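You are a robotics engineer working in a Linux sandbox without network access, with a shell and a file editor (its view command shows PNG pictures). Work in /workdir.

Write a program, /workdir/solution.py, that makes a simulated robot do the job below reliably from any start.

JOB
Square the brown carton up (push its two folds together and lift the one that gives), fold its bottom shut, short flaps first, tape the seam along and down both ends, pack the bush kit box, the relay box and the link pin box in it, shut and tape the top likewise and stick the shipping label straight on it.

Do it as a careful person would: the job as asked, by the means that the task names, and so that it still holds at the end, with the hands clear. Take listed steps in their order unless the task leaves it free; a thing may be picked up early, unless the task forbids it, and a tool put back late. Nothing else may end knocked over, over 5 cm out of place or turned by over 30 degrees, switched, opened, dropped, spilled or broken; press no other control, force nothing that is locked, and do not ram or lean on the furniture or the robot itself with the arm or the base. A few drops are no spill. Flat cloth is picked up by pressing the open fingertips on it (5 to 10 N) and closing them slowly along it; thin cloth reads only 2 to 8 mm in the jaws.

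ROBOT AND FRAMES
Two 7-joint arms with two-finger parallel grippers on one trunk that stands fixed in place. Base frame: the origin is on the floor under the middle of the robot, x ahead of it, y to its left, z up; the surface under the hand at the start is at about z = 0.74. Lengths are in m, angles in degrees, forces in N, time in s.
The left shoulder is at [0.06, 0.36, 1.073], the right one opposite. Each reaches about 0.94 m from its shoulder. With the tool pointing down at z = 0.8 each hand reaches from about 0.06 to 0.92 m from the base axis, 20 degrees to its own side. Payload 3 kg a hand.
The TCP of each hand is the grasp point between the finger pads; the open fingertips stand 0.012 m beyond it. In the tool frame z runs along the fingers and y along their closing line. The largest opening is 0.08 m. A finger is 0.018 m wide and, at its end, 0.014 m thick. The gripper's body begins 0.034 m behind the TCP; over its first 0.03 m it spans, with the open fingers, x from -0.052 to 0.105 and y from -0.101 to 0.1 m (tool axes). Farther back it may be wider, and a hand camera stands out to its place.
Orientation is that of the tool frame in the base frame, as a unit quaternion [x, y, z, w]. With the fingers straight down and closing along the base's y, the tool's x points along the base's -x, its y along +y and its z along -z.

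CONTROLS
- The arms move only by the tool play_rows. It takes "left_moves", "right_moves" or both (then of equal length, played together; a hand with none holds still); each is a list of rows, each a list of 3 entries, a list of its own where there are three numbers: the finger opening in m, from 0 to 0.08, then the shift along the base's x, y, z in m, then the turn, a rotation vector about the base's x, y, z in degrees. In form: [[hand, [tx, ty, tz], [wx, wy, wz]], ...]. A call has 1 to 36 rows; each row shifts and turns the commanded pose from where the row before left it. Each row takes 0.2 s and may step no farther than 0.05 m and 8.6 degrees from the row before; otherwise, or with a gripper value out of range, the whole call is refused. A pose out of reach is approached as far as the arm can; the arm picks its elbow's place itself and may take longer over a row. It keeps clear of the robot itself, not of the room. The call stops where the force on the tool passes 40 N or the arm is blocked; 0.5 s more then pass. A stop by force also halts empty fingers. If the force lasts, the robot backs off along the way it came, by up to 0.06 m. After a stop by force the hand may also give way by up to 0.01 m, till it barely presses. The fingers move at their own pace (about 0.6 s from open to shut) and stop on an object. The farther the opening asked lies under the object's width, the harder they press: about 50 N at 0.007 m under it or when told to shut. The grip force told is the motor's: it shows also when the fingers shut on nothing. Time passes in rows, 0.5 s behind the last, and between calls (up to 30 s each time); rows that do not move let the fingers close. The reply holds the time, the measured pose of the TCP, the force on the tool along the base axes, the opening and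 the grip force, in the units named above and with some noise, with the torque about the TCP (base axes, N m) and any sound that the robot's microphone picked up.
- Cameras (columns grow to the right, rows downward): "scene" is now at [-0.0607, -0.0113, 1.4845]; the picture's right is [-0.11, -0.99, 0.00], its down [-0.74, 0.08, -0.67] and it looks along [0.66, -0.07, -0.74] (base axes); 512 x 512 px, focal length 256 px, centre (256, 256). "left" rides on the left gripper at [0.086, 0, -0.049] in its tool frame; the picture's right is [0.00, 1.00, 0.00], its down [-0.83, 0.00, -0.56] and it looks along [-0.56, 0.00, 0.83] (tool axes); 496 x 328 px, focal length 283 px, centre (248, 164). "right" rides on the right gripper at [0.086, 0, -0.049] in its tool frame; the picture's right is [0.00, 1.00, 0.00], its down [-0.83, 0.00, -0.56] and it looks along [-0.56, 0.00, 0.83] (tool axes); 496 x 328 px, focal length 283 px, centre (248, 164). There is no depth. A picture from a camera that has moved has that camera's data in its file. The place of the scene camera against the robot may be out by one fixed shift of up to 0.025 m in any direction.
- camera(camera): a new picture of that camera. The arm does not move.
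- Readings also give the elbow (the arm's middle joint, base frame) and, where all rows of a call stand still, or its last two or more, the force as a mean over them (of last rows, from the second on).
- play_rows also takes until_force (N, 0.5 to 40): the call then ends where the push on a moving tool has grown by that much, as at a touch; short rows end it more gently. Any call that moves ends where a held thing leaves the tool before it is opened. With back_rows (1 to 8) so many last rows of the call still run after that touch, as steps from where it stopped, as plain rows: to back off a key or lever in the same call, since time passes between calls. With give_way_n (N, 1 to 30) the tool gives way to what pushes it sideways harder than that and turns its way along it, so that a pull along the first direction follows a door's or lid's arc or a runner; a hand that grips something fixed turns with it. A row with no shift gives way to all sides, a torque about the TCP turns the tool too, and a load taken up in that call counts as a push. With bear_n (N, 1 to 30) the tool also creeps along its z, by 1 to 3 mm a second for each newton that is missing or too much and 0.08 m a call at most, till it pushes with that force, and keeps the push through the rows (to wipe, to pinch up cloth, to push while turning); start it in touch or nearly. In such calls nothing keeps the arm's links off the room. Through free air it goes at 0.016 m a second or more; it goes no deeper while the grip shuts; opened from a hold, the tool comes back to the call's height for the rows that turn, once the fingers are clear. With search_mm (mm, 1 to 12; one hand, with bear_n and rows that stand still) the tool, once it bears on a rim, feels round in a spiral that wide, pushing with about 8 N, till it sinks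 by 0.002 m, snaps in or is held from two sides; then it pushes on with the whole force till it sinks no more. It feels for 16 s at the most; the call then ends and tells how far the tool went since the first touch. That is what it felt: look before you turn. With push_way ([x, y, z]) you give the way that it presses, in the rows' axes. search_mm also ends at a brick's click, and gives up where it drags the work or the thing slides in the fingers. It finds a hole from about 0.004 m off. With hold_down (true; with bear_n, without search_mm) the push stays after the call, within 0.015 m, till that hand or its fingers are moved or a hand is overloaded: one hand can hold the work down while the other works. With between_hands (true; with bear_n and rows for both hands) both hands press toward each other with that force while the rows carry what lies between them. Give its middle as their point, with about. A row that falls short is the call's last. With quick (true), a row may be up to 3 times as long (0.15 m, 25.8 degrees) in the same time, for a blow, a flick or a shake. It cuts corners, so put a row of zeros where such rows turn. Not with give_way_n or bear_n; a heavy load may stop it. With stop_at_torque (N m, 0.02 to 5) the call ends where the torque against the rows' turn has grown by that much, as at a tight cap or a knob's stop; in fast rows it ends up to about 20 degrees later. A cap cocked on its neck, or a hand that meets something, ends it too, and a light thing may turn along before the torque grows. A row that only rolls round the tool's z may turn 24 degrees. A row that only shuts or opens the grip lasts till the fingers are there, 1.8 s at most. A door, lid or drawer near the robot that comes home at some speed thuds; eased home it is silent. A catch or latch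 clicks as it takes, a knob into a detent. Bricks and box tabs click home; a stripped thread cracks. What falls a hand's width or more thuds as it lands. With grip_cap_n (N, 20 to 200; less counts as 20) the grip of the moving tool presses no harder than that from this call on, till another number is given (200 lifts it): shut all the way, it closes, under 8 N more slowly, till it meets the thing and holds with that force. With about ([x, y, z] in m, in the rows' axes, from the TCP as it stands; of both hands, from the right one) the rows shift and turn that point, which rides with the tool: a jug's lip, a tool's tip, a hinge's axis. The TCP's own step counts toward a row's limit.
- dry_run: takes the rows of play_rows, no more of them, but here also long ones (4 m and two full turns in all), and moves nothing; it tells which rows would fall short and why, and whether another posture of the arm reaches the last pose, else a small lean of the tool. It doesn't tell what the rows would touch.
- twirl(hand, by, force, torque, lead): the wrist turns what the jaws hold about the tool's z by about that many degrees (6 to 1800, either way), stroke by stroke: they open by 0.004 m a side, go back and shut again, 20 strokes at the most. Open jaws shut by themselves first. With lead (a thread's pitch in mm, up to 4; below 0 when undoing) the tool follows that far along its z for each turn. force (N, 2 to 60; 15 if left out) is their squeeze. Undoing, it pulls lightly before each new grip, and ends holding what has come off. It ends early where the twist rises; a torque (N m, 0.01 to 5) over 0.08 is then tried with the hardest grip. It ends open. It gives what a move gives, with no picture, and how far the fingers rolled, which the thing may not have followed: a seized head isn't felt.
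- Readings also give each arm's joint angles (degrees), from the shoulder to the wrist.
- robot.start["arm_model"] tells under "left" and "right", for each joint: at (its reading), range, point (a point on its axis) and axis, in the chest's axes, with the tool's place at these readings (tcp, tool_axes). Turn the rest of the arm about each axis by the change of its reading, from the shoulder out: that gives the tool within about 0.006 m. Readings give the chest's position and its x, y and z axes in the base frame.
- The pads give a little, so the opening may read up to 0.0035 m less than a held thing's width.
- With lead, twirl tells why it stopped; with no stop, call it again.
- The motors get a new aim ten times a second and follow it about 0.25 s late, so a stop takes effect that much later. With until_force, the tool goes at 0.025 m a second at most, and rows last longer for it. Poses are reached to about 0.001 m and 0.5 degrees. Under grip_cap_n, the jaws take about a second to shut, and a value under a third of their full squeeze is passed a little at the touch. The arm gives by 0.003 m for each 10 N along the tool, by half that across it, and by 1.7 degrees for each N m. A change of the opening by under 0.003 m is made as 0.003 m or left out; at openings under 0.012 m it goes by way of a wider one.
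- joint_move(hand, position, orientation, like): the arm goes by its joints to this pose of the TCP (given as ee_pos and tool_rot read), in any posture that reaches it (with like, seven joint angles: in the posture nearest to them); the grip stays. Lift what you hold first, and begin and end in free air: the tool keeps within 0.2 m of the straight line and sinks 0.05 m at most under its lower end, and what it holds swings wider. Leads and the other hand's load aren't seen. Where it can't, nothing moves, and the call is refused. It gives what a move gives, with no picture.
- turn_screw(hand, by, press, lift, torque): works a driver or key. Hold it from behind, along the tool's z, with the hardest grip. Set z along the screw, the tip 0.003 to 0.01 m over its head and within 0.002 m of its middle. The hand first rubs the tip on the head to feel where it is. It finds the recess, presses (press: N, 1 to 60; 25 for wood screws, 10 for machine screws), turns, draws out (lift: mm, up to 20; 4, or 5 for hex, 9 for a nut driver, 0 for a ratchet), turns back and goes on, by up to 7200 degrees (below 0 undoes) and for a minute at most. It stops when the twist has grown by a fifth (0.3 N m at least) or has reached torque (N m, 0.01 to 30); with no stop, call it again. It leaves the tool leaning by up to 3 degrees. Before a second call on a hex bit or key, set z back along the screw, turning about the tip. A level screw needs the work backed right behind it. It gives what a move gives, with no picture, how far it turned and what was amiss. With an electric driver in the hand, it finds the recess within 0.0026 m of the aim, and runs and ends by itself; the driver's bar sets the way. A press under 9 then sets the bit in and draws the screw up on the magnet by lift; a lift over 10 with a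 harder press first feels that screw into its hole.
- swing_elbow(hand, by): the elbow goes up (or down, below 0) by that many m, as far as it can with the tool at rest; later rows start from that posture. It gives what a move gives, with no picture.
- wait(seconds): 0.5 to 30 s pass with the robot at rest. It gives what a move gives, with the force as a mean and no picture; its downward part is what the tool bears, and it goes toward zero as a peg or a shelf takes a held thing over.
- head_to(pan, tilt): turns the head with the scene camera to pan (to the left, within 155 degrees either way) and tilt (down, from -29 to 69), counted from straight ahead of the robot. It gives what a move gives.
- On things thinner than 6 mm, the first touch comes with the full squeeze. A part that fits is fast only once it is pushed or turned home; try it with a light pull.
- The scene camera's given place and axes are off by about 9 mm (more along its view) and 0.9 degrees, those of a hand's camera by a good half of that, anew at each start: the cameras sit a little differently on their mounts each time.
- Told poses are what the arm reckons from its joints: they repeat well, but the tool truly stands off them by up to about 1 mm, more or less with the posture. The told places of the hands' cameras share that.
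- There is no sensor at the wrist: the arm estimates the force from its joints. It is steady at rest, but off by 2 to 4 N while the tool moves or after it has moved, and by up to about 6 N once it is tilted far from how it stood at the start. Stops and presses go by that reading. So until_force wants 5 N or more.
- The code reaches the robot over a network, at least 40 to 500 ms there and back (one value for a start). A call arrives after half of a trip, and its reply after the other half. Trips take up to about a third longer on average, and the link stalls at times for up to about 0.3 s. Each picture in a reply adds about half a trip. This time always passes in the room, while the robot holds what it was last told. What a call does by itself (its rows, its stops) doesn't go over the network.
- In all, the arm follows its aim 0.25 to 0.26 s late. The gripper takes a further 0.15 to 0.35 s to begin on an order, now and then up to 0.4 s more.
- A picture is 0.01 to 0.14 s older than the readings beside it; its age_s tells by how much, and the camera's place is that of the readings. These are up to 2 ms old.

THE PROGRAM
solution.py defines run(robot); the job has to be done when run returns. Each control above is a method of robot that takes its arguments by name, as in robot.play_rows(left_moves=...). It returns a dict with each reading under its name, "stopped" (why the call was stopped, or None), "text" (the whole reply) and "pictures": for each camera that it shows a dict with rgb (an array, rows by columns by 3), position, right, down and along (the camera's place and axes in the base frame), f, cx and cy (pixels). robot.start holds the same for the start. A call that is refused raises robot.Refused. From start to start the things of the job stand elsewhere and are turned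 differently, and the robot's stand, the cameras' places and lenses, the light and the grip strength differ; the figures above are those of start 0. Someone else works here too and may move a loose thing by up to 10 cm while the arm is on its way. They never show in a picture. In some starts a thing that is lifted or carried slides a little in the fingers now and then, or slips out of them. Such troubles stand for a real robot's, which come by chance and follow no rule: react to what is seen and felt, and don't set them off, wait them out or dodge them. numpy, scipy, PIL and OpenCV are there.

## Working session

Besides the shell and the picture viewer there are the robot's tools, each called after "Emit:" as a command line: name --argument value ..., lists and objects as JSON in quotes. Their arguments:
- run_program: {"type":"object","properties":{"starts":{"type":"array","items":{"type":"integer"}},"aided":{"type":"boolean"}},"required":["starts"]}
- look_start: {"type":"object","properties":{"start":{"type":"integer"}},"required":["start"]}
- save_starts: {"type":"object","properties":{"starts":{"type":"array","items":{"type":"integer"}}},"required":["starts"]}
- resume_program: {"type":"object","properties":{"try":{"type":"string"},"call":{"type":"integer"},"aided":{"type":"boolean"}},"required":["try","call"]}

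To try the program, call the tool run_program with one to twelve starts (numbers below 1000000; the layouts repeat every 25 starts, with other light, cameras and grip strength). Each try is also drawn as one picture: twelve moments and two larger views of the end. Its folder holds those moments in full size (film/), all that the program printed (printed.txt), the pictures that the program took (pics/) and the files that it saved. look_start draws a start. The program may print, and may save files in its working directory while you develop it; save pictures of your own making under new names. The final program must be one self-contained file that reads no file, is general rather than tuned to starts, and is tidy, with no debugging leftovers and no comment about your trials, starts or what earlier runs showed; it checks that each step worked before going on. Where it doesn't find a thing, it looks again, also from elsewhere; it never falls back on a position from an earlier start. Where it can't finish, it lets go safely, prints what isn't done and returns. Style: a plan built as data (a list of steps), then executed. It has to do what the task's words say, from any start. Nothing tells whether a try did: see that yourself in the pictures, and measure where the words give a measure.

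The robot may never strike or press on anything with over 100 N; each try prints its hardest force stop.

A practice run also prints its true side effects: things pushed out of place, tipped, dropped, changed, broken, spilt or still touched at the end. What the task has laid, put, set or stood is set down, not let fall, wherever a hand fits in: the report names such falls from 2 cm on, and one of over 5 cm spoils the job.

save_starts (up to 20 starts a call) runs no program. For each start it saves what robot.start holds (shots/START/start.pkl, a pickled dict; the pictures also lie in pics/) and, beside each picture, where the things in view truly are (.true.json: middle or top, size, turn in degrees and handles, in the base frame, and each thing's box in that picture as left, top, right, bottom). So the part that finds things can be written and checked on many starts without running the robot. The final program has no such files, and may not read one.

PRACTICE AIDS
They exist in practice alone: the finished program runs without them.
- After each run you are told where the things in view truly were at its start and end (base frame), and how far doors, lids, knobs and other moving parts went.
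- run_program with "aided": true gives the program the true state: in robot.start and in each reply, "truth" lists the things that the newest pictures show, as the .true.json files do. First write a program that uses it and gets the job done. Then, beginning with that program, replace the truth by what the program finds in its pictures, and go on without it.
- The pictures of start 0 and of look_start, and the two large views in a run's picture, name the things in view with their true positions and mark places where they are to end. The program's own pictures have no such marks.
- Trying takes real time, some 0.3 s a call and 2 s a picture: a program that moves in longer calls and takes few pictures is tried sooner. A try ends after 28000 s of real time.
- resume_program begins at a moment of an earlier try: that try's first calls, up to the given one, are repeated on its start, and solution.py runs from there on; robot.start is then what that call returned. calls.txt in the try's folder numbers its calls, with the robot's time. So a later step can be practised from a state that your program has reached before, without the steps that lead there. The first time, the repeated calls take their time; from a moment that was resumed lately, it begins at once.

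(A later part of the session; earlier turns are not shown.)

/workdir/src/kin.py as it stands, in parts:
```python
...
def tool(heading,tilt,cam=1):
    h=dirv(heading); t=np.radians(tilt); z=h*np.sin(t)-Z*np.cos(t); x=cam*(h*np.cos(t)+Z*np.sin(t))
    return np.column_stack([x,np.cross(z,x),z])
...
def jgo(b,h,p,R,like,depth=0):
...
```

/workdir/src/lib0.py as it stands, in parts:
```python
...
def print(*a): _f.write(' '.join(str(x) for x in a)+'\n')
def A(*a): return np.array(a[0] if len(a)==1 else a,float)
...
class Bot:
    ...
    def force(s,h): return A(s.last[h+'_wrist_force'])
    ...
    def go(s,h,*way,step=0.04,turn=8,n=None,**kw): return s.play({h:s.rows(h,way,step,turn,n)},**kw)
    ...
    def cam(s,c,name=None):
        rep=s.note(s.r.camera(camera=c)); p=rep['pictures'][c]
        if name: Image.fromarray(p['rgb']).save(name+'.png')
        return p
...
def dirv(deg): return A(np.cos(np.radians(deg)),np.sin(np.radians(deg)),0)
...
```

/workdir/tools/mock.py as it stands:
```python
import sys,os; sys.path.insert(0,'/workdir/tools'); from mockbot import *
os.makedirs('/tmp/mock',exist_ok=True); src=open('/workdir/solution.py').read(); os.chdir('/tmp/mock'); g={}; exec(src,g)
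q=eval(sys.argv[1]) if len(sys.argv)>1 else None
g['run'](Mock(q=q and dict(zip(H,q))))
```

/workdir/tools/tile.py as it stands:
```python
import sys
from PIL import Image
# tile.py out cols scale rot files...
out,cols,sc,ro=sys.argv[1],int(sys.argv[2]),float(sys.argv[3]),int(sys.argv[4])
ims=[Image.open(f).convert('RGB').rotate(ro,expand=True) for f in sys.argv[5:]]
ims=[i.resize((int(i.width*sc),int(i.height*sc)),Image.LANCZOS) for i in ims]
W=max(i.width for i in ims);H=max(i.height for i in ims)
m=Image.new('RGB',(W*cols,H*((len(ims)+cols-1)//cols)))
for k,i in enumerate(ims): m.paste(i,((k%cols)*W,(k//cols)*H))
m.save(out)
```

View /workdir/view/a.png

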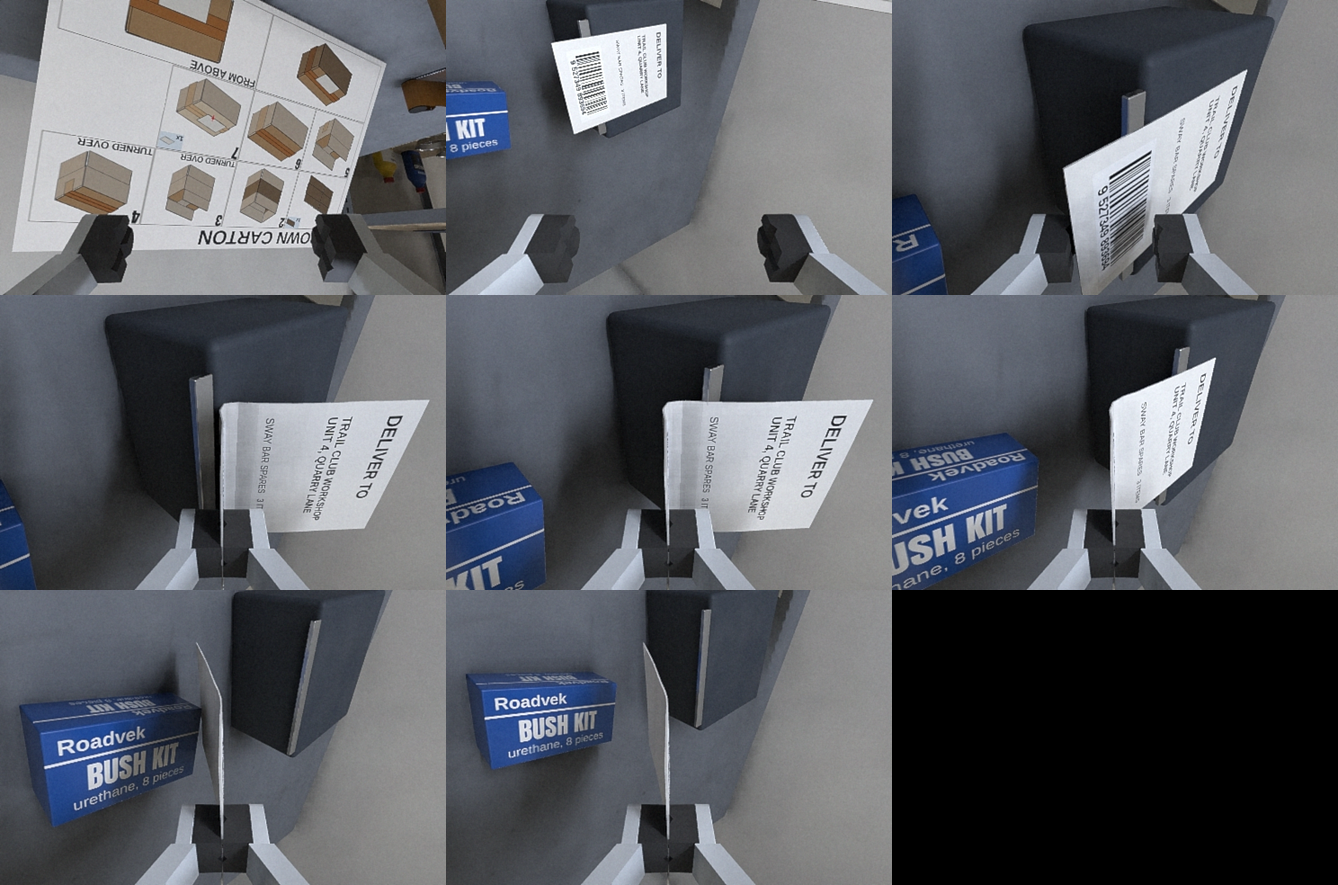

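```bash
cd /workdir; cat > src/ex34.py <<'E'
def run(robot):
    b=Bot(robot); b.grip={'left':0.08,'right':0.0}
    C=A(0.699,0.065,0.919); d=dirv(25); n=dirv(115); L=C-n*0.035
    def lab(tag,cam='left'):
        b.truth={}; b.cam(cam,tag); t=b.truth.get('shipping label')
        if t: e=A(t['centre'])-L; print(tag,'s%.3f l%.3f h%.3f'%(e@d,e@n,e[2]),t['yaw'],t['tilt'],t['foot_top_z'],b.force('right'),b.force('left'))
    def side(hd,a,cam=1):
        h=dirv(hd); t=np.radians(a); z=h*np.cos(t)-Z*np.sin(t); x=np.cross(Z,h)*cam; return np.column_stack([x,np.cross(z,x),z])
    def to(tag,s,h,a,g=None,**kw):
        R=side(25,a); b.go('right',(L+d*s+Z*h-R[:,2]*0.012,R,g),**{'step':0.005,'turn':3,**kw})
        if tag: lab(tag)
    jgo(b,'left',A(0.66,0.22,0.99),tool(-70,35,-1),[0,40,10,110,30,60,-60]); b.go('left',(None,None,0.08))
    b.go('right',(b.cmd['right'][0]+Z*0.15,None))
    to('a',-0.02,0.11,45,step=0.04,turn=8); to('b',-0.022,0.075,35); to('c',-0.022,0.06,35); to('d',-0.027,0.045,38); to('e',-0.030,0.03,42); to('f',-0.033,0.018,45)
    to('g',-0.033,0.018,45,0.012); to('h',-0.05,0.018,45); to('i',-0.07,0.02,45); to('j',-0.10,0.04,45)
E
cat src/lib0.py src/kin.py src/ex34.py > solution.py; python tools/mock.py "[[1,31,-3,89,2,60,-7],[3,35,5,101,92,6,-13]]"
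```

```text
  1 l m53 e0 z1.01 [-8,12,17,121,46,39,-96]  
  2 l m53 e0 z1.01 [-8,12,17,121,46,39,-96]  
  3 r m39 e0 z0.97 [13,19,-8,108,56,14,26]  
  4 r m34 e0 z1.01 [61,26,-29,110,33,3,73]  
  5 r m12 e0 z0.99 [37,29,1,114,33,-20,66]  
  6 r m11 e0 z0.98 [35,31,3,113,32,-22,66]  
  7 r m11 e0 z0.98 [37,31,1,114,34,-19,65]  
  8 r m15 e0 z0.98 [41,31,-4,113,37,-14,64]  
  9 r m20 e0 z0.97 [45,32,-8,112,39,-10,64]  
 10 r m22 e0 z0.97 [45,32,-8,112,39,-10,64]  
 11 r m20 e0 z0.97 [43,30,-5,116,39,-12,63]  
 12 r m18 e0 z0.97 [42,27,-3,120,40,-15,62]  
 13 r m18 e0 z0.97 [43,21,-3,127,42,-15,61]  
```

Emit:
resume_program --try "050_start0" --call 180 --aided true

```text
start 0: the program ran to its end; ended at 275 s after 23 calls; force stops 0; side effects: parcel label is still touched; picture: runs/051_start0/film.png
truly, at the start (base frame, m): bush kit box middle [0.807, -0.333, 0.758], turned 5.0 degrees; brown carton inside top [0.671, 0.071, 0.818], turned -97.0 degrees; relay box middle [0.65, 0.245, 0.758], turned -128.0 degrees; link pin box middle [0.824, 0.265, 0.755], turned -10.0 degrees; shipping label middle [0.933, -0.275, 0.815], turned -71.0 degrees; brown carton back bottom flap middle [0.609, -0.072, 0.751], turned to 0.0 degrees (shut 90.0, open 0.0); brown carton back wall middle [0.697, -0.083, 0.751], turned to 178.0 degrees (shut 90.0, open 0.0); brown carton left bottom flap middle [0.635, 0.111, 0.748], turned to 0.0 degrees (shut 90.0, open 0.0); brown carton back top flap middle [0.785, -0.094, 0.751], turned to 0.0 degrees (shut 90.0, open 0.0); brown carton front bottom flap middle [0.627, 0.076, 0.742], turned to 0.0 degrees (shut 90.0, open 0.0); brown carton left wall middle [0.719, 0.101, 0.748], turned to 2.0 degrees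 (shut 90.0, open 0.0); brown carton left top flap middle [0.804, 0.09, 0.748], turned to 0.0 degrees (shut 90.0, open 0.0); brown carton front top flap middle [0.803, 0.055, 0.742], turned to 0.0 degrees (shut 90.0, open 0.0); label feeder middle [0.958, -0.266, 0.777], turned -71.0 degrees; red tape gun middle [0.818, 0.395, 0.769], turned -4.0 degrees
truly, at the end (base frame, m): brown carton middle [0.647, 0.098, 0.866], turned -178.0 degrees; bush kit box middle [0.807, -0.333, 0.758], turned 5.0 degrees; brown carton inside top [0.65, 0.022, 0.911], turned -178.0 degrees; relay box middle [0.65, 0.245, 0.758], turned -128.0 degrees; link pin box middle [0.824, 0.265, 0.755], turned -10.0 degrees; shipping label middle [0.661, -0.012, 0.943], turned -87.0 degrees; brown carton back bottom flap middle [0.654, -0.017, 0.917], turned to 90.0 degrees (shut 90.0, open 0.0); brown carton front bottom flap middle [0.648, 0.06, 0.917], turned to 90.0 degrees (shut 90.0, open 0.0); brown carton right wall middle [0.539, 0.018, 0.866], turned to 90.9 degrees (shut 90.0, open 0.0); brown carton left wall middle [0.763, 0.025, 0.866], turned to 90.9 degrees (shut 90.0, open 0.0); brown carton right top flap middle [0.539, 0.018, 0.782], turned to 0.0 degrees (shut 90.0, open 0.0); brown carton front top flap middle [0.647, 0.098, 0.778], turned to 0.9 degrees (shut 90.0, open 0.0); brown carton left top flap middle [0.763, 0.025, 0.782], turned to -0.0 degrees (shut 90.0, open 0.0); red tape gun middle [0.819, 0.393, 0.769], turned -4.0 degrees
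truly, parts that move: brown carton back bottom flap turns from 90 (shut) to 0 (open) degrees: 0 at the start, 0 to 90.1 on the way, 90 at the end; brown carton back wall turns from 90 (shut) to 0 (open) degrees: 178 at the start, 89.1 to 178 on the way, 89.1 at the end; brown carton left bottom flap turns from 90 (shut) to 0 (open) degrees: 0 at the start, 0 to 89.8 on the way, 89.7 at the end; brown carton back top flap turns from 90 (shut) to 0 (open) degrees: 0 at the start, 0 to 1 on the way, 1 at the end; brown carton front bottom flap turns from 90 (shut) to 0 (open) degrees: 0 at the start, 0 to 90 on the way, 90 at the end; brown carton left wall turns from 90 (shut) to 0 (open) degrees: 2 at the start, 2 to 90.9 on the way, 90.9 at the end; brown carton left top flap turns from 90 (shut) to 0 (open) degrees: 0 at the start, 0 to 0 on the way, -0 at the end; brown carton front top flap turns from 90 (shut) to 0 (open) degrees: 0 at the start, 0 to 0.9 on the way, 0.9 at the end
```

```bash
cd /workdir; tools/M; cd runs/051_start0 && python ../../tools/tile.py ../../view/a.png 4 0.7 180 a.png b.png c.png d.png e.png f.png g.png h.png i.png j.png
```

```text
/workdir/runs/051_start0/
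a s0.002 l0.002 h0.077 -64.0 55 [0.95, 1.041] [-1.8  1.  -1.4] [-0.1 -0.8  0.2]
b s0.004 l0.001 h0.044 -65.0 47 [0.924, 1.003] [-2.1  2.7 -1.4] [-0.8 -0.8  0.2]
c s0.009 l0.001 h0.035 -65.0 40 [0.919, 0.989] [-2.1  1.5 -2.1] [-0.8 -0.9  0.2]
d s0.009 l0.001 h0.028 -64.0 29 [0.919, 0.974] [-3.5  1.2 -1.7] [-0.8 -0.5 -0.1]
e s0.009 l0.002 h0.021 -64.0 20 [0.919, 0.96] [-2.8  0.2 -1.8] [-0.9 -0.7 -0.5]
f s0.007 l0.002 h0.015 -64.0 1 [0.919, 0.949] [-2.5  0.9 -1.4] [-1.4 -0.8 -0.6]
g s0.004 l0.002 h0.013 -64.0 3 [0.919, 0.945] [-2.4  1.2 -1.4] [-1.3 -0.9 -0.7]
h s-0.012 l0.001 h0.013 -65.0 16 [0.919, 0.945] [-1.4  2.2 -1.6] [-1.4 -0.9 -0.7]
i s-0.031 l-0.006 h0.014 -72.0 16 [0.919, 0.947] [-1.7  0.9 -1.2] [-1.3 -0.8 -0.7]
j s-0.067 l-0.019 h0.024 -87.0 35 [0.919, 0.967] [-2.3  1.7 -3.3] [-1.3 -0.8 -0.7]
203 274.6 s camera
```

View /workdir/view/a.png

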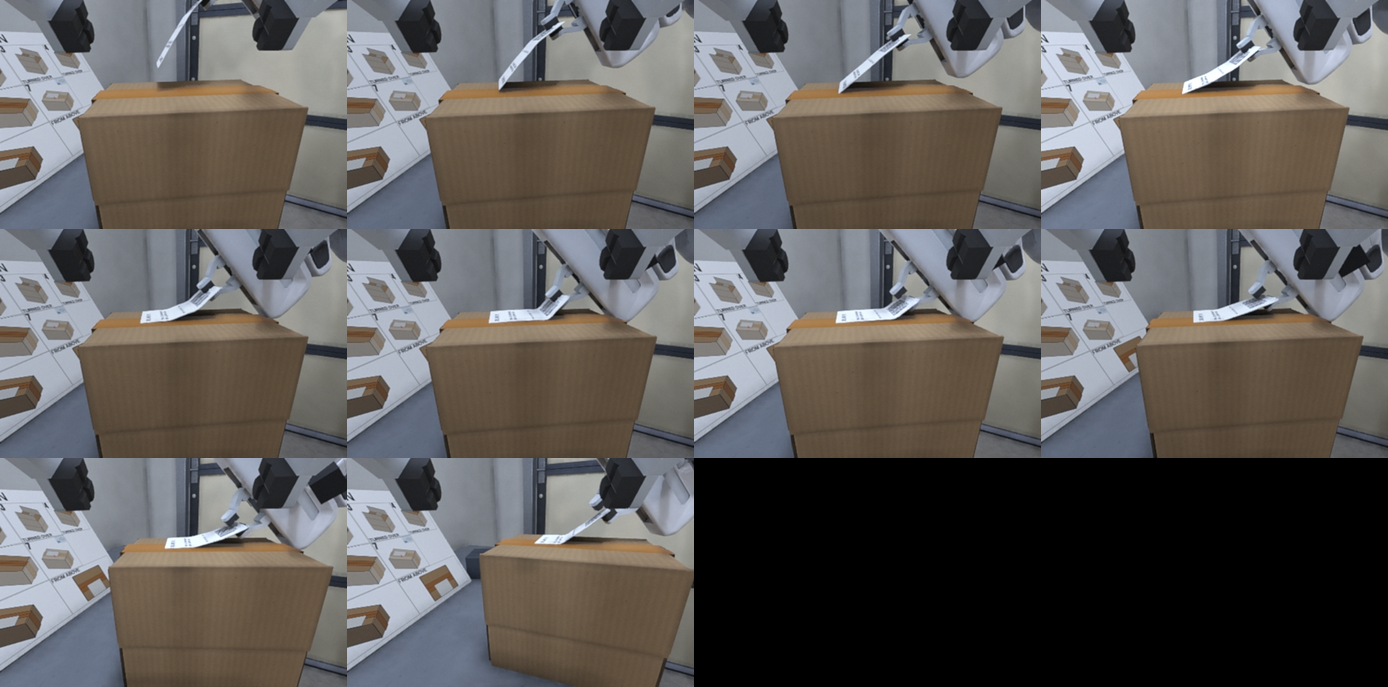

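```bash
cd /workdir; sed -n '194,198p' runs/051_start0/calls.txt; cat > src/ex35.py <<'E'
def run(robot):
    b=Bot(robot); b.grip={'left':0.08,'right':0.0}
    C=A(0.699,0.065,0.919); d=dirv(25); n=dirv(115); L=C-n*0.035
    def lab(tag,cam='scene'):
        b.truth={}; b.cam(cam,tag); t=b.truth.get('shipping label')
        if t: e=A(t['centre'])-L; print(tag,'s%.3f l%.3f h%.3f'%(e@d,e@n,e[2]),t['yaw'],t['tilt'],t['foot_top_z'],b.force('right'),b.force('left'))
    def side(hd,a,cam=1):
        h=dirv(hd); t=np.radians(a); z=h*np.cos(t)-Z*np.sin(t); x=np.cross(Z,h)*cam; return np.column_stack([x,np.cross(z,x),z])
    def to(tag,s,h,a,g=None,**kw):
        R=side(25,a); b.go('right',(L+d*s+Z*h-R[:,2]*0.012,R,g),**{'step':0.005,'turn':3,**kw})
        if tag: lab(tag,'left')
    def pr(s,h,t=15,g=0.025):
        R=tool(205,t,-1); return L+d*s+Z*h-R[:,2]*0.012-R[:,0]*0.009*min(1,t/8),R,g
    p,R,g=pr(0.06,0.08); jgo(b,'left',p+n*0.05,R,[0,45,0,60,0,100,-150]); b.go('left',pr(0.05,0.03))
    b.go('left',pr(0.05,-0.004),step=0.005); lab('p','left')
    to('g',-0.033,0.018,45,0.012); to('h',-0.043,0.018,45); to('i',-0.053,0.018,45); to('j',-0.07,0.02,45); to('k',-0.10,0.04,45)
    b.go('right',(A(0.55,-0.25,1.08),tool(25,20,1)))
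    for s in(0.025,0,-0.02,-0.038):
        b.go('left',(b.cmd['left'][0]+Z*0.012,None),pr(s,0.012),step=0.01); b.go('left',pr(s,-0.004),step=0.005); lab('q%d'%(s*1000),'left')
    b.go('left',pr(0,0.1)); lab('e','left')
E
cat src/lib0.py src/kin.py src/ex35.py > solution.py; python tools/mock.py "[[-8,12,17,121,46,39,-96],[45,32,-8,112,39,-10,64]]"
```

```text
194 266.9 s play_rows
195 267.1 s camera
196 268.2 s play_rows
197 268.4 s camera
198 269.9 s play_rows
  1 l m48 e0 z1.01 [14,48,7,54,5,89,-136] gap -0.044 hand/hand <<<
  2 l m30 e0 z1.01 [18,62,8,37,4,92,-133] gap -0.063 flange/hand <<<
  3 l m31 e0 z0.98 [18,61,8,43,4,87,-134] gap -0.063 flange/hand <<<
  4 r m22 e0 z0.97 [45,32,-8,112,39,-10,64] gap -0.059 flange/hand <<<
  5 r m21 e0 z0.97 [44,31,-6,115,39,-11,63] gap -0.055 flange/hand <<<
  6 r m20 e0 z0.97 [43,29,-5,117,40,-13,63] gap -0.046 flange/hand <<<
  7 r m18 e0 z0.97 [42,27,-3,120,40,-15,62] gap -0.035 flange/hand <<<
  8 r m18 e0 z0.97 [43,21,-3,127,42,-15,61] gap -0.022 fore/hand <<<
  9 r m 0 e24 z1.00 [113,52,-113,136,65,65,119] gap 0.003 fore/hand <<<
 10 l m34 e0 z0.98 [18,53,8,55,5,82,-133]  
 11 l m45 e0 z0.98 [18,53,8,57,5,80,-133]  
 12 l m45 e0 z0.98 [19,48,9,65,5,78,-132]  
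 13 l m50 e0 z0.98 [19,48,9,66,5,76,-132]  
 14 l m50 e0 z0.98 [19,44,9,71,6,75,-131]  
 15 l m53 e0 z0.98 [19,45,9,72,5,73,-131]  
 16 l m54 e0 z0.98 [20,41,10,75,6,73,-130]  
 17 l m56 e0 z0.98 [20,42,9,76,6,71,-130]  
 18 l m49 e0 z1.01 [19,45,9,55,5,89,-130]  
```

```bash
cd /workdir; sed -i "s/    b.go('right',(A(0.55,-0.25,1.08),tool(25,20,1)))/    b.go('right',(b.cmd['right'][0]+Z*0.05-n*0.12,None)); jgo(b,'right',A(0.6,-0.35,1.08),DOWN,[10,5,4,115,0,60,15])/" src/ex35.py; cat src/lib0.py src/kin.py src/ex35.py > solution.py; python tools/mock.py "[[-8,12,17,121,46,39,-96],[45,32,-8,112,39,-10,64]]" | sed -n 9,11p
```

```text
  9 r m19 e0 z1.00 [6,13,20,130,28,-8,59] gap -0.000 fore/hand <<<
 10 r m54 e0 z1.01 [3,-2,-2,119,0,62,1]  
 11 l m34 e0 z0.98 [18,53,8,55,5,82,-133]  
```

Emit:
resume_program --try "051_start0" --call 195 --aided true

```text
start 0: the program ran to its end; ended at 303 s after 30 calls; force stops 0; side effects: none; picture: runs/052_start0/film.png
truly, at the start (base frame, m): bush kit box middle [0.807, -0.333, 0.758], turned 5.0 degrees; brown carton inside top [0.671, 0.071, 0.818], turned -97.0 degrees; relay box middle [0.65, 0.245, 0.758], turned -128.0 degrees; link pin box middle [0.824, 0.265, 0.755], turned -10.0 degrees; shipping label middle [0.933, -0.275, 0.815], turned -71.0 degrees; brown carton back bottom flap middle [0.609, -0.072, 0.751], turned to 0.0 degrees (shut 90.0, open 0.0); brown carton back wall middle [0.697, -0.083, 0.751], turned to 178.0 degrees (shut 90.0, open 0.0); brown carton left bottom flap middle [0.635, 0.111, 0.748], turned to 0.0 degrees (shut 90.0, open 0.0); brown carton back top flap middle [0.785, -0.094, 0.751], turned to 0.0 degrees (shut 90.0, open 0.0); brown carton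 front bottom flap middle [0.627, 0.076, 0.742], turned to 0.0 degrees (shut 90.0, open 0.0); brown carton left wall middle [0.719, 0.101, 0.748], turned to 2.0 degrees (shut 90.0, open 0.0); brown carton left top flap middle [0.804, 0.09, 0.748], turned to 0.0 degrees (shut 90.0, open 0.0); brown carton front top flap middle [0.803, 0.055, 0.742], turned to 0.0 degrees (shut 90.0, open 0.0); label feeder middle [0.958, -0.266, 0.777], turned -71.0 degrees; red tape gun middle [0.818, 0.395, 0.769], turned -4.0 degrees
truly, at the end (base frame, m): brown carton middle [0.665, 0.133, 0.866], turned -156.0 degrees; bush kit box middle [0.807, -0.333, 0.758], turned 5.0 degrees; brown carton inside top [0.697, 0.063, 0.911], turned -156.0 degrees; relay box middle [0.65, 0.245, 0.758], turned -128.0 degrees; link pin box middle [0.824, 0.265, 0.755], turned -10.0 degrees; shipping label middle [0.713, 0.034, 0.919], turned -65.0 degrees; brown carton back bottom flap middle [0.715, 0.029, 0.917], turned to 90.0 degrees (shut 90.0, open 0.0); brown carton front bottom flap middle [0.681, 0.099, 0.917], turned to 89.9 degrees (shut 90.0, open 0.0); brown carton right bottom flap middle [0.63, 0.034, 0.913], turned to 89.7 degrees (shut 90.0, open 0.0); brown carton back wall middle [0.731, -0.005, 0.866], turned to 89.1 degrees (shut 90.0, open 0.0); brown carton right wall middle [0.596, 0.018, 0.866], turned to 90.9 degrees (shut 90.0, open 0.0); brown carton back top flap middle [0.73, -0.004, 0.778], turned to 1.8 degrees (shut 90.0, open 0.0); brown carton right top flap middle [0.596, 0.018, 0.782], turned to 0.0 degrees (shut 90.0, open 0.0); brown carton front top flap middle [0.665, 0.133, 0.778], turned to 0.1 degrees (shut 90.0, open 0.0); carton leaflet middle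 [1.053, 0.04, 0.873], turned -87.0 degrees
truly, parts that move: brown carton back bottom flap turns from 90 (shut) to 0 (open) degrees: 0 at the start, 0 to 90.1 on the way, 90 at the end; brown carton back wall turns from 90 (shut) to 0 (open) degrees: 178 at the start, 89.1 to 178 on the way, 89.1 at the end; brown carton left bottom flap turns from 90 (shut) to 0 (open) degrees: 0 at the start, 0 to 89.7 on the way, 89.7 at the end; brown carton back top flap turns from 90 (shut) to 0 (open) degrees: 0 at the start, 0 to 1.8 on the way, 1.8 at the end; brown carton front bottom flap turns from 90 (shut) to 0 (open) degrees: 0 at the start, 0 to 90 on the way, 89.9 at the end; brown carton left wall turns from 90 (shut) to 0 (open) degrees: 2 at the start, 2 to 90.9 on the way, 90.9 at the end; brown carton left top flap turns from 90 (shut) to 0 (open) degrees: 0 at the start, 0 to 0 on the way, -0 at the end; brown carton front top flap turns from 90 (shut) to 0 (open) degrees: 0 at the start, 0 to 0.9 on the way, 0.1 at the end
```

```bash
cd /workdir; tools/M; cd runs/052_start0 && python ../../tools/tile.py ../../view/a.png 4 0.7 0 p.png g.png h.png i.png j.png k.png q25.png q0.png q-20.png q-38.png e.png
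```

```text
/workdir/runs/052_start0/
p s0.006 l0.001 h0.014 -64.0 1 [0.919, 0.948] [-1.5  0.9 -3.6] [-3.1  0.3  9.3]
g s0.004 l0.001 h0.013 -65.0 0 [0.919, 0.945] [-3.7  1.6 -1.5] [-1.8 -0.2  8.5]
h s0.002 l0.001 h0.010 -65.0 0 [0.919, 0.939] [-3.4  1.2 -2.4] [-1.7 -0.1  8.5]
i s-0.000 l0.001 h0.000 -65.0 0 [0.919, 0.919] [-2.7  1.3 -3.3] [-1.9 -0.3  8.8]
j s-0.000 l0.001 h0.000 -65.0 0 [0.919, 0.919] [-3.2  1.  -0.5] [-1.9  0.   8.6]
k s-0.000 l0.001 h0.000 -65.0 0 [0.919, 0.919] [-2.1  2.  -2.6] [-1.8  0.   8.7]
q25 s-0.000 l0.001 h0.000 -65.0 0 [0.919, 0.919] [-0.4 -0.2 -1.2] [-4.5 -0.3  8.8]
q0 s-0.000 l0.001 h0.000 -65.0 0 [0.919, 0.919] [-0.5  0.4 -0.9] [-3.3 -0.9  8. ]
q-20 s-0.001 l0.000 h0.000 -65.0 0 [0.919, 0.919] [-0.5  0.5 -1. ] [-3.2 -0.4 10.5]
q-38 s-0.000 l0.001 h0.000 -65.0 0 [0.919, 0.919] [-0.7  0.5 -0.9] [ 0.2 -1.3  9.6]
e s-0.000 l0.001 h0.000 -65.0 0 [0.919, 0.919] [-1.4  0.2 -1.5] [-1.6 -0.3 -0.5]
225 302.5 s camera
```

```bash
cd /workdir; ls shots/0 shots/0/pics; python - <<'E'
import json,glob,numpy as np
for s in range(25):
    T={}
    for f in glob.glob(f'shots/{s}/pics/*.true.json'):
        d=json.load(open(f)); d=d['things'] if isinstance(d,dict) else d
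        for t in d: T[t['name']]=t
    def g(n):
        t=T.get(n); 
        if not t: return '%-20s'%'-'
        c=t.get('centre',t.get('top')); return '%.2f %5.2f %4d |'%(c[0],c[1],t['yaw'])
    print('%2d'%s,*[g(n) for n in('brown carton inside','bush kit box','relay box','link pin box','label feeder','shipping label','red tape gun','carton leaflet')])
    if s==0: 
        for n in ('red tape gun','label feeder','carton leaflet'): print(T.get(n))
E
```

```text
shots/0:
pics
start.pkl

shots/0/pics:
000_left.json
000_left.png
000_left.true.json
000_right.json
000_right.png
000_right.true.json
000_scene.json
000_scene.png
000_scene.true.json
 0 0.67  0.07  -97 | 0.81 -0.33    5 | 0.65  0.24 -128 | 0.82  0.27  -10 | 0.96 -0.27  -71 | 0.93 -0.28  -71 | 0.82  0.40   -4 | -                   
{'name': 'red tape gun', 'centre': [0.818, 0.395, 0.769], 'size': [0.307, 0.125, 0.058], 'yaw': -4.0, 'tilt': 0, 'foot_top_z': [0.74, 0.798], 'handles': [[0.724, 0.383, 0.769]], 'box': [300, 126, 390, 278]}
{'name': 'label feeder', 'centre': [0.958, -0.266, 0.777], 'size': [0.12, 0.118, 0.075], 'yaw': -71.0, 'tilt': 0, 'foot_top_z': [0.74, 0.815], 'box': [0, 233, 55, 306]}
None
 1 0.66  0.11  -92 | 0.68 -0.26 -146 | 0.68  0.29  -75 | 0.92  0.28    4 | 0.83 -0.25  -80 | 0.80 -0.26  -80 | -                    -                   
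 2 0.67  0.01 -110 | 0.64 -0.34   31 | 0.59  0.19 -116 | 0.70  0.19 -161 | 0.85 -0.32 -117 | 0.82 -0.31 -117 | -                    -                   
 3 0.71 -0.01  -93 | 0.62 -0.41 -141 | 0.59  0.15 -124 | 0.80  0.14   -1 | 0.79 -0.37 -107 | 0.76 -0.36 -107 | 0.78  0.30   13 | -                   
 4 0.69  0.13  -90 | 0.67 -0.24 -120 | 0.57  0.24   89 | 0.90  0.13   98 | 0.82 -0.28  -70 | 0.80 -0.29  -70 | -                    -                   
 5 0.69  0.02 -104 | 0.72 -0.38  -42 | 0.68  0.20   94 | 0.77  0.19   25 | 0.88 -0.30 -112 | 0.85 -0.29 -112 | 0.76  0.34   11 | -                   
 6 0.66 -0.00 -108 | 0.62 -0.33   90 | 0.76  0.19   26 | 0.89  0.07  -82 | -                    0.87 -0.23  -65 | 0.80  0.34   -4 | -                   
 7 0.67  0.01  -88 | 0.74 -0.32  164 | 0.66  0.20   73 | 0.78  0.20   21 | 0.91 -0.32 -120 | 0.89 -0.31 -120 | 0.84  0.36  -10 | -                   
 8 0.66 -0.05  -91 | 0.67 -0.48   71 | 0.59  0.12  -84 | 0.78  0.16   -8 | 0.83 -0.41 -112 | 0.80 -0.40 -112 | 0.71  0.28   10 | -                   
 9 0.67 -0.12  -94 | 0.68 -0.53   90 | 0.59  0.05   12 | 0.70  0.07  -28 | 0.85 -0.48  -90 | 0.82 -0.48  -90 | -                    -                   
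10 0.67  0.14 -101 | 0.65 -0.24 -101 | 0.55  0.26  -89 | 0.85  0.27   -7 | 0.91 -0.18  -68 | 0.88 -0.20  -68 | 0.72  0.44    4 | -                   
11 0.69  0.01 -102 | 0.70 -0.33  -84 | 0.58  0.20  148 | 0.75  0.21  -11 | -                    0.88 -0.24 -116 | 0.74  0.35   -4 | -                   
12 0.65  0.02  -72 | 0.58 -0.31  -69 | 0.83  0.23  -79 | 0.65  0.23  150 | 0.73 -0.30  -77 | 0.71 -0.31  -77 | 0.81  0.37   -1 | -                   
13 0.68  0.10 -106 | 0.72 -0.30  111 | 0.82  0.28  160 | 0.70  0.28   19 | 0.87 -0.26 -106 | 0.84 -0.26 -106 | -                    -                   
14 0.67  0.10  -94 | 0.63 -0.22    0 | 0.64  0.27  -93 | 0.84  0.29 -177 | 0.77 -0.27  -71 | 0.75 -0.28  -71 | 0.80  0.46   -8 | -                   
15 0.63  0.12  -95 | 0.63 -0.26   77 | 0.59  0.30  -57 | 0.75  0.31  160 | -                    0.88 -0.23 -105 | 0.83  0.43    4 | -                   
16 0.68  0.04  -96 | 0.73 -0.39  -83 | 0.58  0.17  173 | 0.81  0.23  -13 | 0.86 -0.28 -110 | 0.84 -0.27 -110 | -                    -                   
17 0.67  0.06  -90 | 0.61 -0.27 -138 | 0.61  0.21  -13 | 0.73  0.24    6 | 0.87 -0.31 -104 | 0.84 -0.30 -104 | 0.73  0.37   -3 | -                   
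18 0.69  0.10  -98 | 0.62 -0.25  -70 | 0.59  0.28 -153 | 0.80  0.28   -6 | 0.74 -0.25  -92 | 0.71 -0.25  -92 | 0.77  0.46   -5 | -                   
19 0.64  0.05  -79 | 0.62 -0.31 -106 | 0.72  0.25 -166 | 0.55  0.26  -90 | 0.78 -0.29 -106 | 0.76 -0.28 -106 | -                    -                   
20 0.67  0.08  -94 | 0.70 -0.30 -158 | 0.92  0.15  -22 | 0.62  0.32 -124 | 0.90 -0.16 -121 | 0.87 -0.14 -121 | -                    -                   
21 0.68 -0.03  -90 | 0.66 -0.36   92 | 0.64  0.15  -98 | 0.78  0.12 -167 | 0.82 -0.39  -90 | 0.80 -0.39  -90 | 0.74  0.27   10 | -                   
22 0.64 -0.04  -81 | 0.72 -0.43  -54 | 0.60  0.19  -74 | 0.82  0.22  179 | -                    0.88 -0.31 -116 | 0.73  0.36   13 | -                   
23 0.69  0.12 -111 | 0.70 -0.28  156 | 0.56  0.20  109 | 0.65  0.28    1 | 0.85 -0.22 -113 | 0.82 -0.20 -113 | -                    -                   
24 0.67  0.12  -86 | 0.62 -0.25   80 | 0.61  0.34  -81 | 0.82  0.31  155 | 0.89 -0.18 -117 | 0.87 -0.17 -117 | 0.74  0.46    2 | -                   
```

```bash
cd /workdir; python - <<'E'
import json,glob,numpy as np
from PIL import Image
W=Image.new('RGB',(5*330,5*215))
zs=set()
for s in range(25):
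    im=Image.open(f'shots/{s}/pics/000_scene.png').crop((90,110,420,325)); W.paste(im,((s%5)*330,(s//5)*215))
    for f in glob.glob(f'shots/{s}/pics/*.true.json'):
        d=json.load(open(f)); d=d['things'] if isinstance(d,dict) else d
        for t in d:
            if 'box' in t['name']: zs.add(t['foot_top_z'][0])
W.save('view/a.png'); print(zs)
E
```

```text
{0.74}
```

View /workdir/view/a.png

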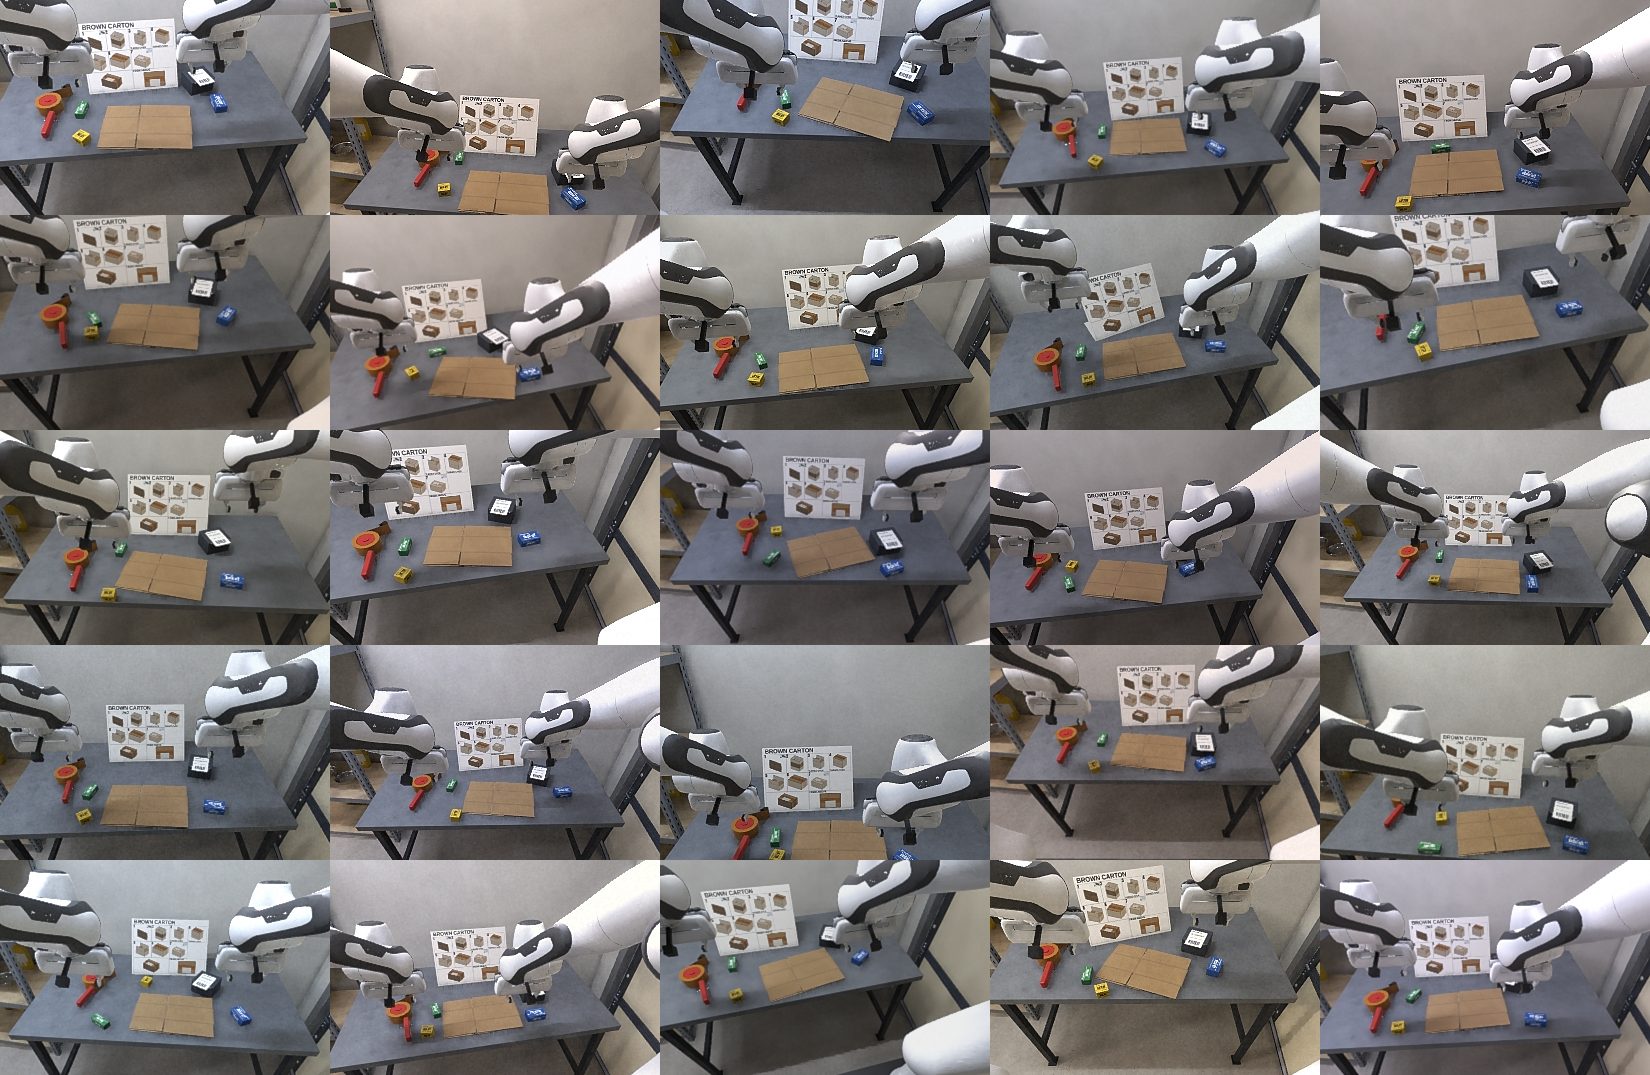

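```bash
cd /workdir; cat > /tmp/a.py <<'E'
import pickle,numpy as np,cv2
out=[]
for s in range(25):
    st=pickle.load(open(f'shots/{s}/start.pkl','rb')); p=st['pictures']['scene']
    r=0.003; xs=np.arange(1.4,0.35,-r); ys=np.arange(0.95,-0.95,-r)
    X,Y=np.meshgrid(xs,ys,indexing='ij'); P=np.stack([X,Y,np.full_like(X,0.74)],-1)-np.array(p['position'])
    d=P@np.array(p['along']); u=p['cx']+p['f']*(P@np.array(p['right']))/d; v=p['cy']+p['f']*(P@np.array(p['down']))/d
    im=cv2.remap(np.ascontiguousarray(p['rgb']),u.astype('f4'),v.astype('f4'),cv2.INTER_LINEAR)
    for x in (0.5,1.0): i=int((1.4-x)/r); im[i,::4]=(255,0,0)
    for y in (-0.7,0,0.7): j=int((0.95-y)/r); im[::4,j]=(255,0,0)
    out.append(cv2.resize(im,None,fx=0.52,fy=0.52,interpolation=cv2.INTER_AREA))
cv2.imwrite('view/a.png',np.vstack([np.hstack(out[i*5:i*5+5]) for i in range(5)])[...,::-1])
E
python /tmp/a.py; python -c "
from PIL import Image
im=Image.open('/workdir/start0/pics/000_scene.png'); print(im.size)
Image.open('/workdir/runs/050_start0/leaf.png').rotate(180).resize((992,656),Image.LANCZOS).save('/workdir/view/b.png')"
```

```text
(512, 512)
```

View /workdir/view/a.png

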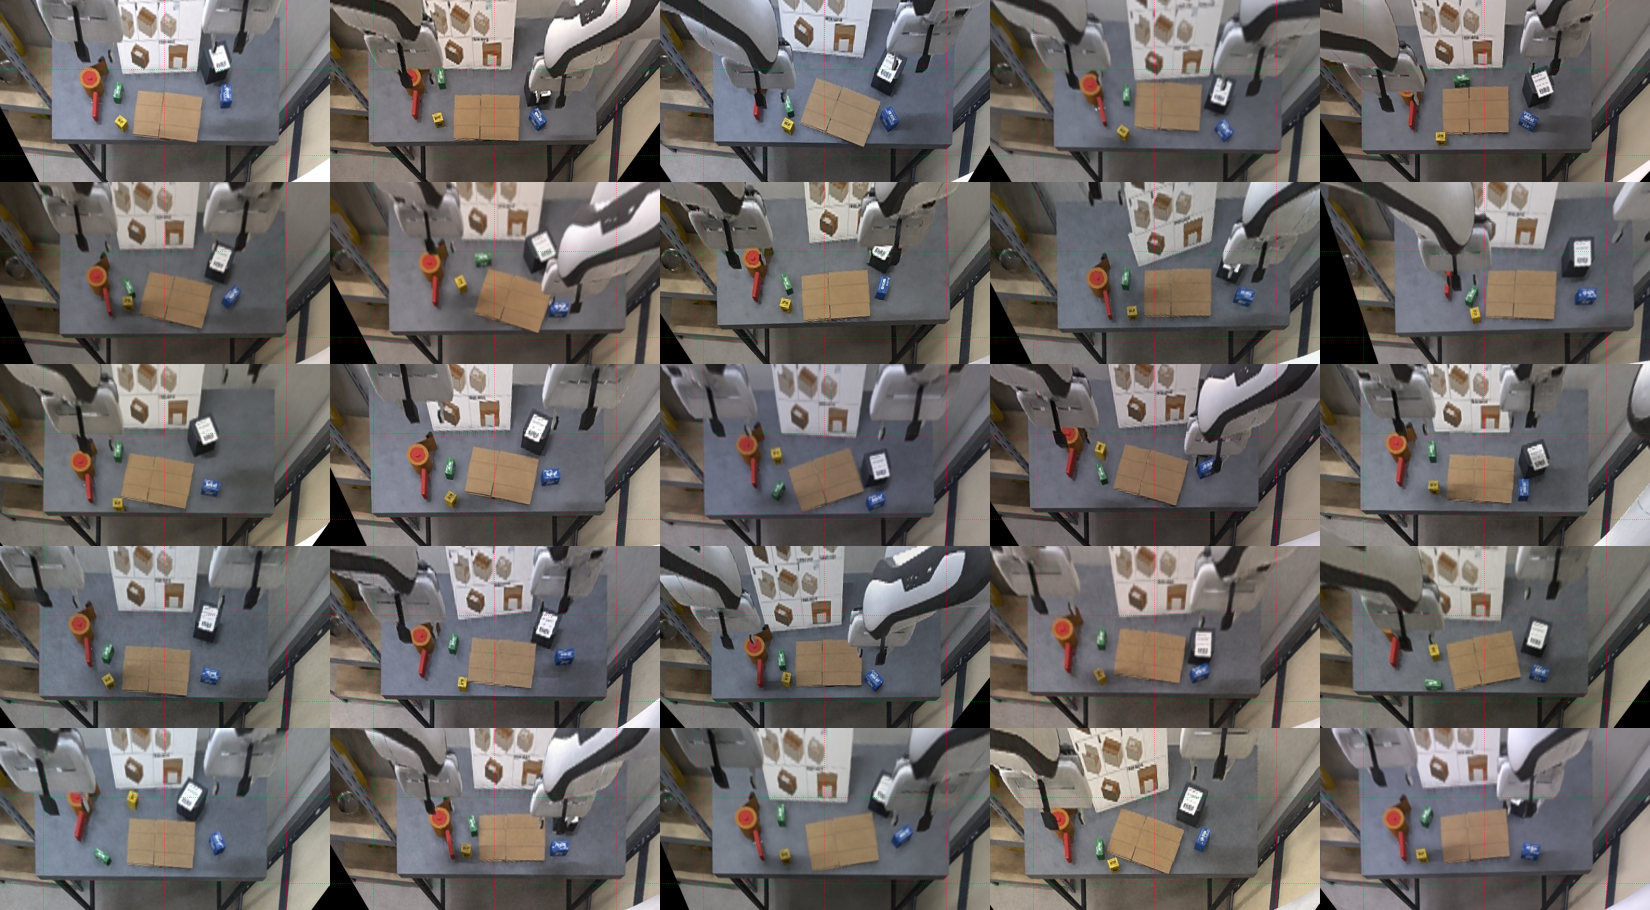

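```bash
cd /workdir; for r in 019 025 026 027; do echo "## $r"; ls runs/${r}_start0/solution.py >/dev/null; head -c 2600 runs/${r}_start0/log.txt | cut -c1-230; echo; done 2>&1 | head -70; echo; sed -n '1,40p' src/ex16.py | cut -c1-200 | head -14; grep -n "GP\|grip\|jmove" src/ex2[0-3].py | cut -c1-260 | head
```

```text
## 019
carry l F[-2, 17, -1] e[0, 9, -1] q[-40, 53, 54, 107, 71, 53, -51]; r F[-1, -15, -5] e[0, -9, 0] q[-31, 69, 59, 86, 44, 59, -32];
carry l F[-10, 19, -1] e[-2, 9, -1] q[-48, 49, 64, 122, 96, 42, -73]; r F[8, -18, -5] e[4, -11, -1] q[-19, 77, 55, 60, 34, 80, -23];
    C left wall=135.0
carry l F[-12, 19, 2] e[-3, 8, -1] q[-43, 58, 55, 118, 93, 44, -79]; r F[7, -17, -4] e[3, -11, 0] q[-15, 86, 52, 51, 32, 83, -26];
carry l F[-2, 1, -3] e[-2, 0, -1] q[-44, 57, 56, 121, 93, 44, -79]; r F[-3, 1, -1] e[-3, 1, 2] q[-12, 89, 52, 44, 32, 87, -24];
    C left wall=127.6
carry l F[-1, 1, -2] e[-2, 0, -2] q[-48, 56, 56, 124, 92, 45, -79]; r F[-4, -1, 0] e[-4, 0, 2] q[-6, 95, 54, 26, 30, 94, -20];
    C left wall=110.3
FAR right row 1 (row 1: the arm is stretched; short by 0.011 m and 0.0 degrees)
carry l F[-1, 1, -2] e[0, 0, 0] q[-49, 55, 56, 125, 92, 46, -79]; r F[-4, -1, -1] e[0, 0, 0] q[-6, 95, 54, 26, 29, 94, -20];
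    C left wall=106.3
FAR right row 1 (row 1: joint 2 at its end (1 is at the shoulder); short by 0.012 m and 0.0 degrees)
carry l F[1, 0, -3] e[0, 0, 0] q[-51, 54, 56, 127, 91, 46, -80]; r F[-2, -1, 1] e[0, 0, 0] q[-8, 95, 56, 29, 27, 93, -20];
    C left wall=100.2
    C back wall=81.3; C backB=-0.0; C backT=0.1; C frontB=0.1; C frontT=0.1; C inside@[0.693, 0.033, 0.911],-86.0,None; C left wall=98.7; C leftB=0.0; C leftT=0.0; C rightB=0.0; C@[0.617, 0.028, 0.866],-86.0,90; carton leaflet@[1.
look l F[-2, 2, -3] e[0, 1, 1] q[-75, 32, 83, 122, 68, 66, -124]; r F[-3, 1, -1] e[0, 0, 0] q[-62, 13, 61, 122, 80, 85, 53];

## 025
up l F[-2, 1, -2] r F[-2, 2, -1]
pre l F[-2, 2, -3] r F[-3, 1, -1]
s50 l F[-2, 9, -3] r F[-1, -6, -1]
s32 l F[-1, 2, 6] r F[-4, 1, 7]
s4 l F[-2, -3, 9] r F[-3, 6, 8]
    C backB=-1.5; C frontB=-1.5; C left wall=92.4; C leftB=90.0; C rightB=90.1
g0 l F[-2, -2, 10] r F[-4, 4, 10]
g20 l F[-5, 1, 16] r F[-4, 2, 12]
g40 l F[-4, 3, 18] r F[-2, 1, 14]
    C backB=-1.4; C frontB=34.9; C left wall=90.7; C leftB=84.2; C rightB=86.3
g58 l F[0, 3, 19] r F[-3, -2, 16]
    C backB=-1.4; C frontB=49.7; C left wall=90.7; C leftB=86.3; C rightB=87.5
rel l F[1, 2, 14] r F[-3, -3, 16]
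rel l F[-2, 2, 10] r F[-4, -3, 10]
lift l F[-1, 3, -3] r F[-4, 2, -4]
    C backB=-1.4; C frontB=19.9; C left wall=90.2; C leftB=81.0; C rightB=82.5
shift l F[-2, 2, -3] r F[-2, 1, -2]
seat l F[-3, 3, 8] r F[-3, 0, 6]
    C backB=-1.4; C frontB=19.9; C left wall=90.1; C leftB=91.3; C rightB=92.0
h40 l F[-5, 4, 14] r F[-2, 1, 12]
h65 l F[-4, 4, 15] r F[-3, -3, 15]
    C backB=-1.4; C frontB=52.5; C left wall=90.8; C leftB=90.7; C rightB=91.3
h92 l F[4, 2, 30] r F[-2, -1, 33]
    C backB=-1.4; C frontB=72.5; C left wall=91.8; C leftB=92.4; C rightB=89.1
rel l F[4, 0, 10] r F[0, -1, 11]
rel l F[4, -1, 10] r F[-1, 0, 8]
lift l F[0, 1, -4] r F[-3, 2, -1]
out l F[-1, 1, -3] r F[-4, 2, -2]
    C backB=-1.3; C frontB=34.2; C left wall=90.0; C leftB=85.1; C rightB=85.2
up l F[-2, 2, -2] r F[-2, 2, -3]
pre l F[-1, 1, -2] r F[-2, 2, -1]
in l F[-4, 36, -2] r F[-1, -33, -1]
STOP stopped in row 3 (left hand): the force on the tool passed its limit at 43 N (the readings are from after the stop); the commanded
s l F[-1, 4, -3] r F[-3, -3, 0]
    C backB=0.5; C frontB=33.4; C left wall=90.0; C leftB=84.9; C rightB=85.1
STOP stopped in row 5 (left hand): the force on the tool passed its limit at 50 N (the readings are from after the stop); the commanded
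g0 l F[-1, 3, -3] r F[-4, 1, -3]
STOP stopped in row 5 (left hand): the force on the tool passed its limit at 44 N (the readings are from after the stop); the commanded
g20 l F[0, 3, 1] r F[-3, 1, -1]
g40 l F[1, 16, 14] r F[2, -12, 12]
    C backB=1.6; C frontB=30.8; C left wall=89.7; C leftB=93.2; C rightB=90.7
g58 l F[1, 12, 19] r F[0, -4, 17]
    C backB=1.6; C frontB=30.8; C left wall=90.3; C leftB=85.6; C rightB=85.3
rel l F[2, 9, 21] r F[-2, -6, 15]
rel l F[-1, 8, 19] r F[-4, -6, 13]
lift l F[-2, 3, -3] r F[-2, 1, 0]
    C backB=-1.6; C frontB=30.2; C left wall=89.1; C leftB=85.8; C rightB=83.1
shift l F[0, 3, -2] r F[-3, 0, -3]
seat l F[1, 2, 12] r F[-2, 2, 6]
    C backB=-1.6; C frontB=30.0; C left wall=89.1; C leftB=93.2; C rightB=92.0
h40 l F[4, 2, 14

def run(robot):
    b=Bot(robot)
    u=dirv(-86); v=np.cross(Z,u); C=A(0.692,0.0445,0.9175)
    K=('bottom flap','left wall','front wall')
    def hand(s,k,a,bb,depth,tilt=15):
        # a,bb: (lateral,height) of the two finger centres from the long flap's hinge
        e=u*s; m=v*k; H=C-e*0.11-m*0.0755+e*depth
        Pa=H+m*a[0]+Z*a[1]; Pb=H+m*bb[0]+Z*bb[1]; L=np.linalg.norm(Pb-Pa); y=(Pb-Pa)/L
        up=np.cross(y,e); up*=np.sign(up[2]+1e-9*(up@m)); t=np.radians(tilt)
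        z=e*np.cos(t)-up*np.sin(t); x=(up*np.cos(t)+e*np.sin(t))*(-k)
        return (Pa+Pb)/2-z*0.006,np.column_stack([x,np.cross(z,x),z]),float(np.clip(L-0.014,0,0.08))
    def to(tag,k,a,bb,depth,look=True,tilt=15,**kw):
        b.both([hand(1,k,a,bb,depth,tilt)],[hand(-1,k,a,bb,depth,tilt)],**{'step':0.008,'turn':4,**kw}); status(b,tag)
        if look: b.tr(name=tag+'_%d'%k,keys=K)
src/ex23.py:5:    jmove(b,'right',tip+Z*0.10-R[:,2]*0.012,R,[11,46,35,69,-32,59,-157]); status(b,'r',1)
src/ex23.py:23:    jmove(b,'right',tip+Z*0.1-n*0.1-R[:,2]*0.012,R,[41,44,-23,83,70,66,66])
```

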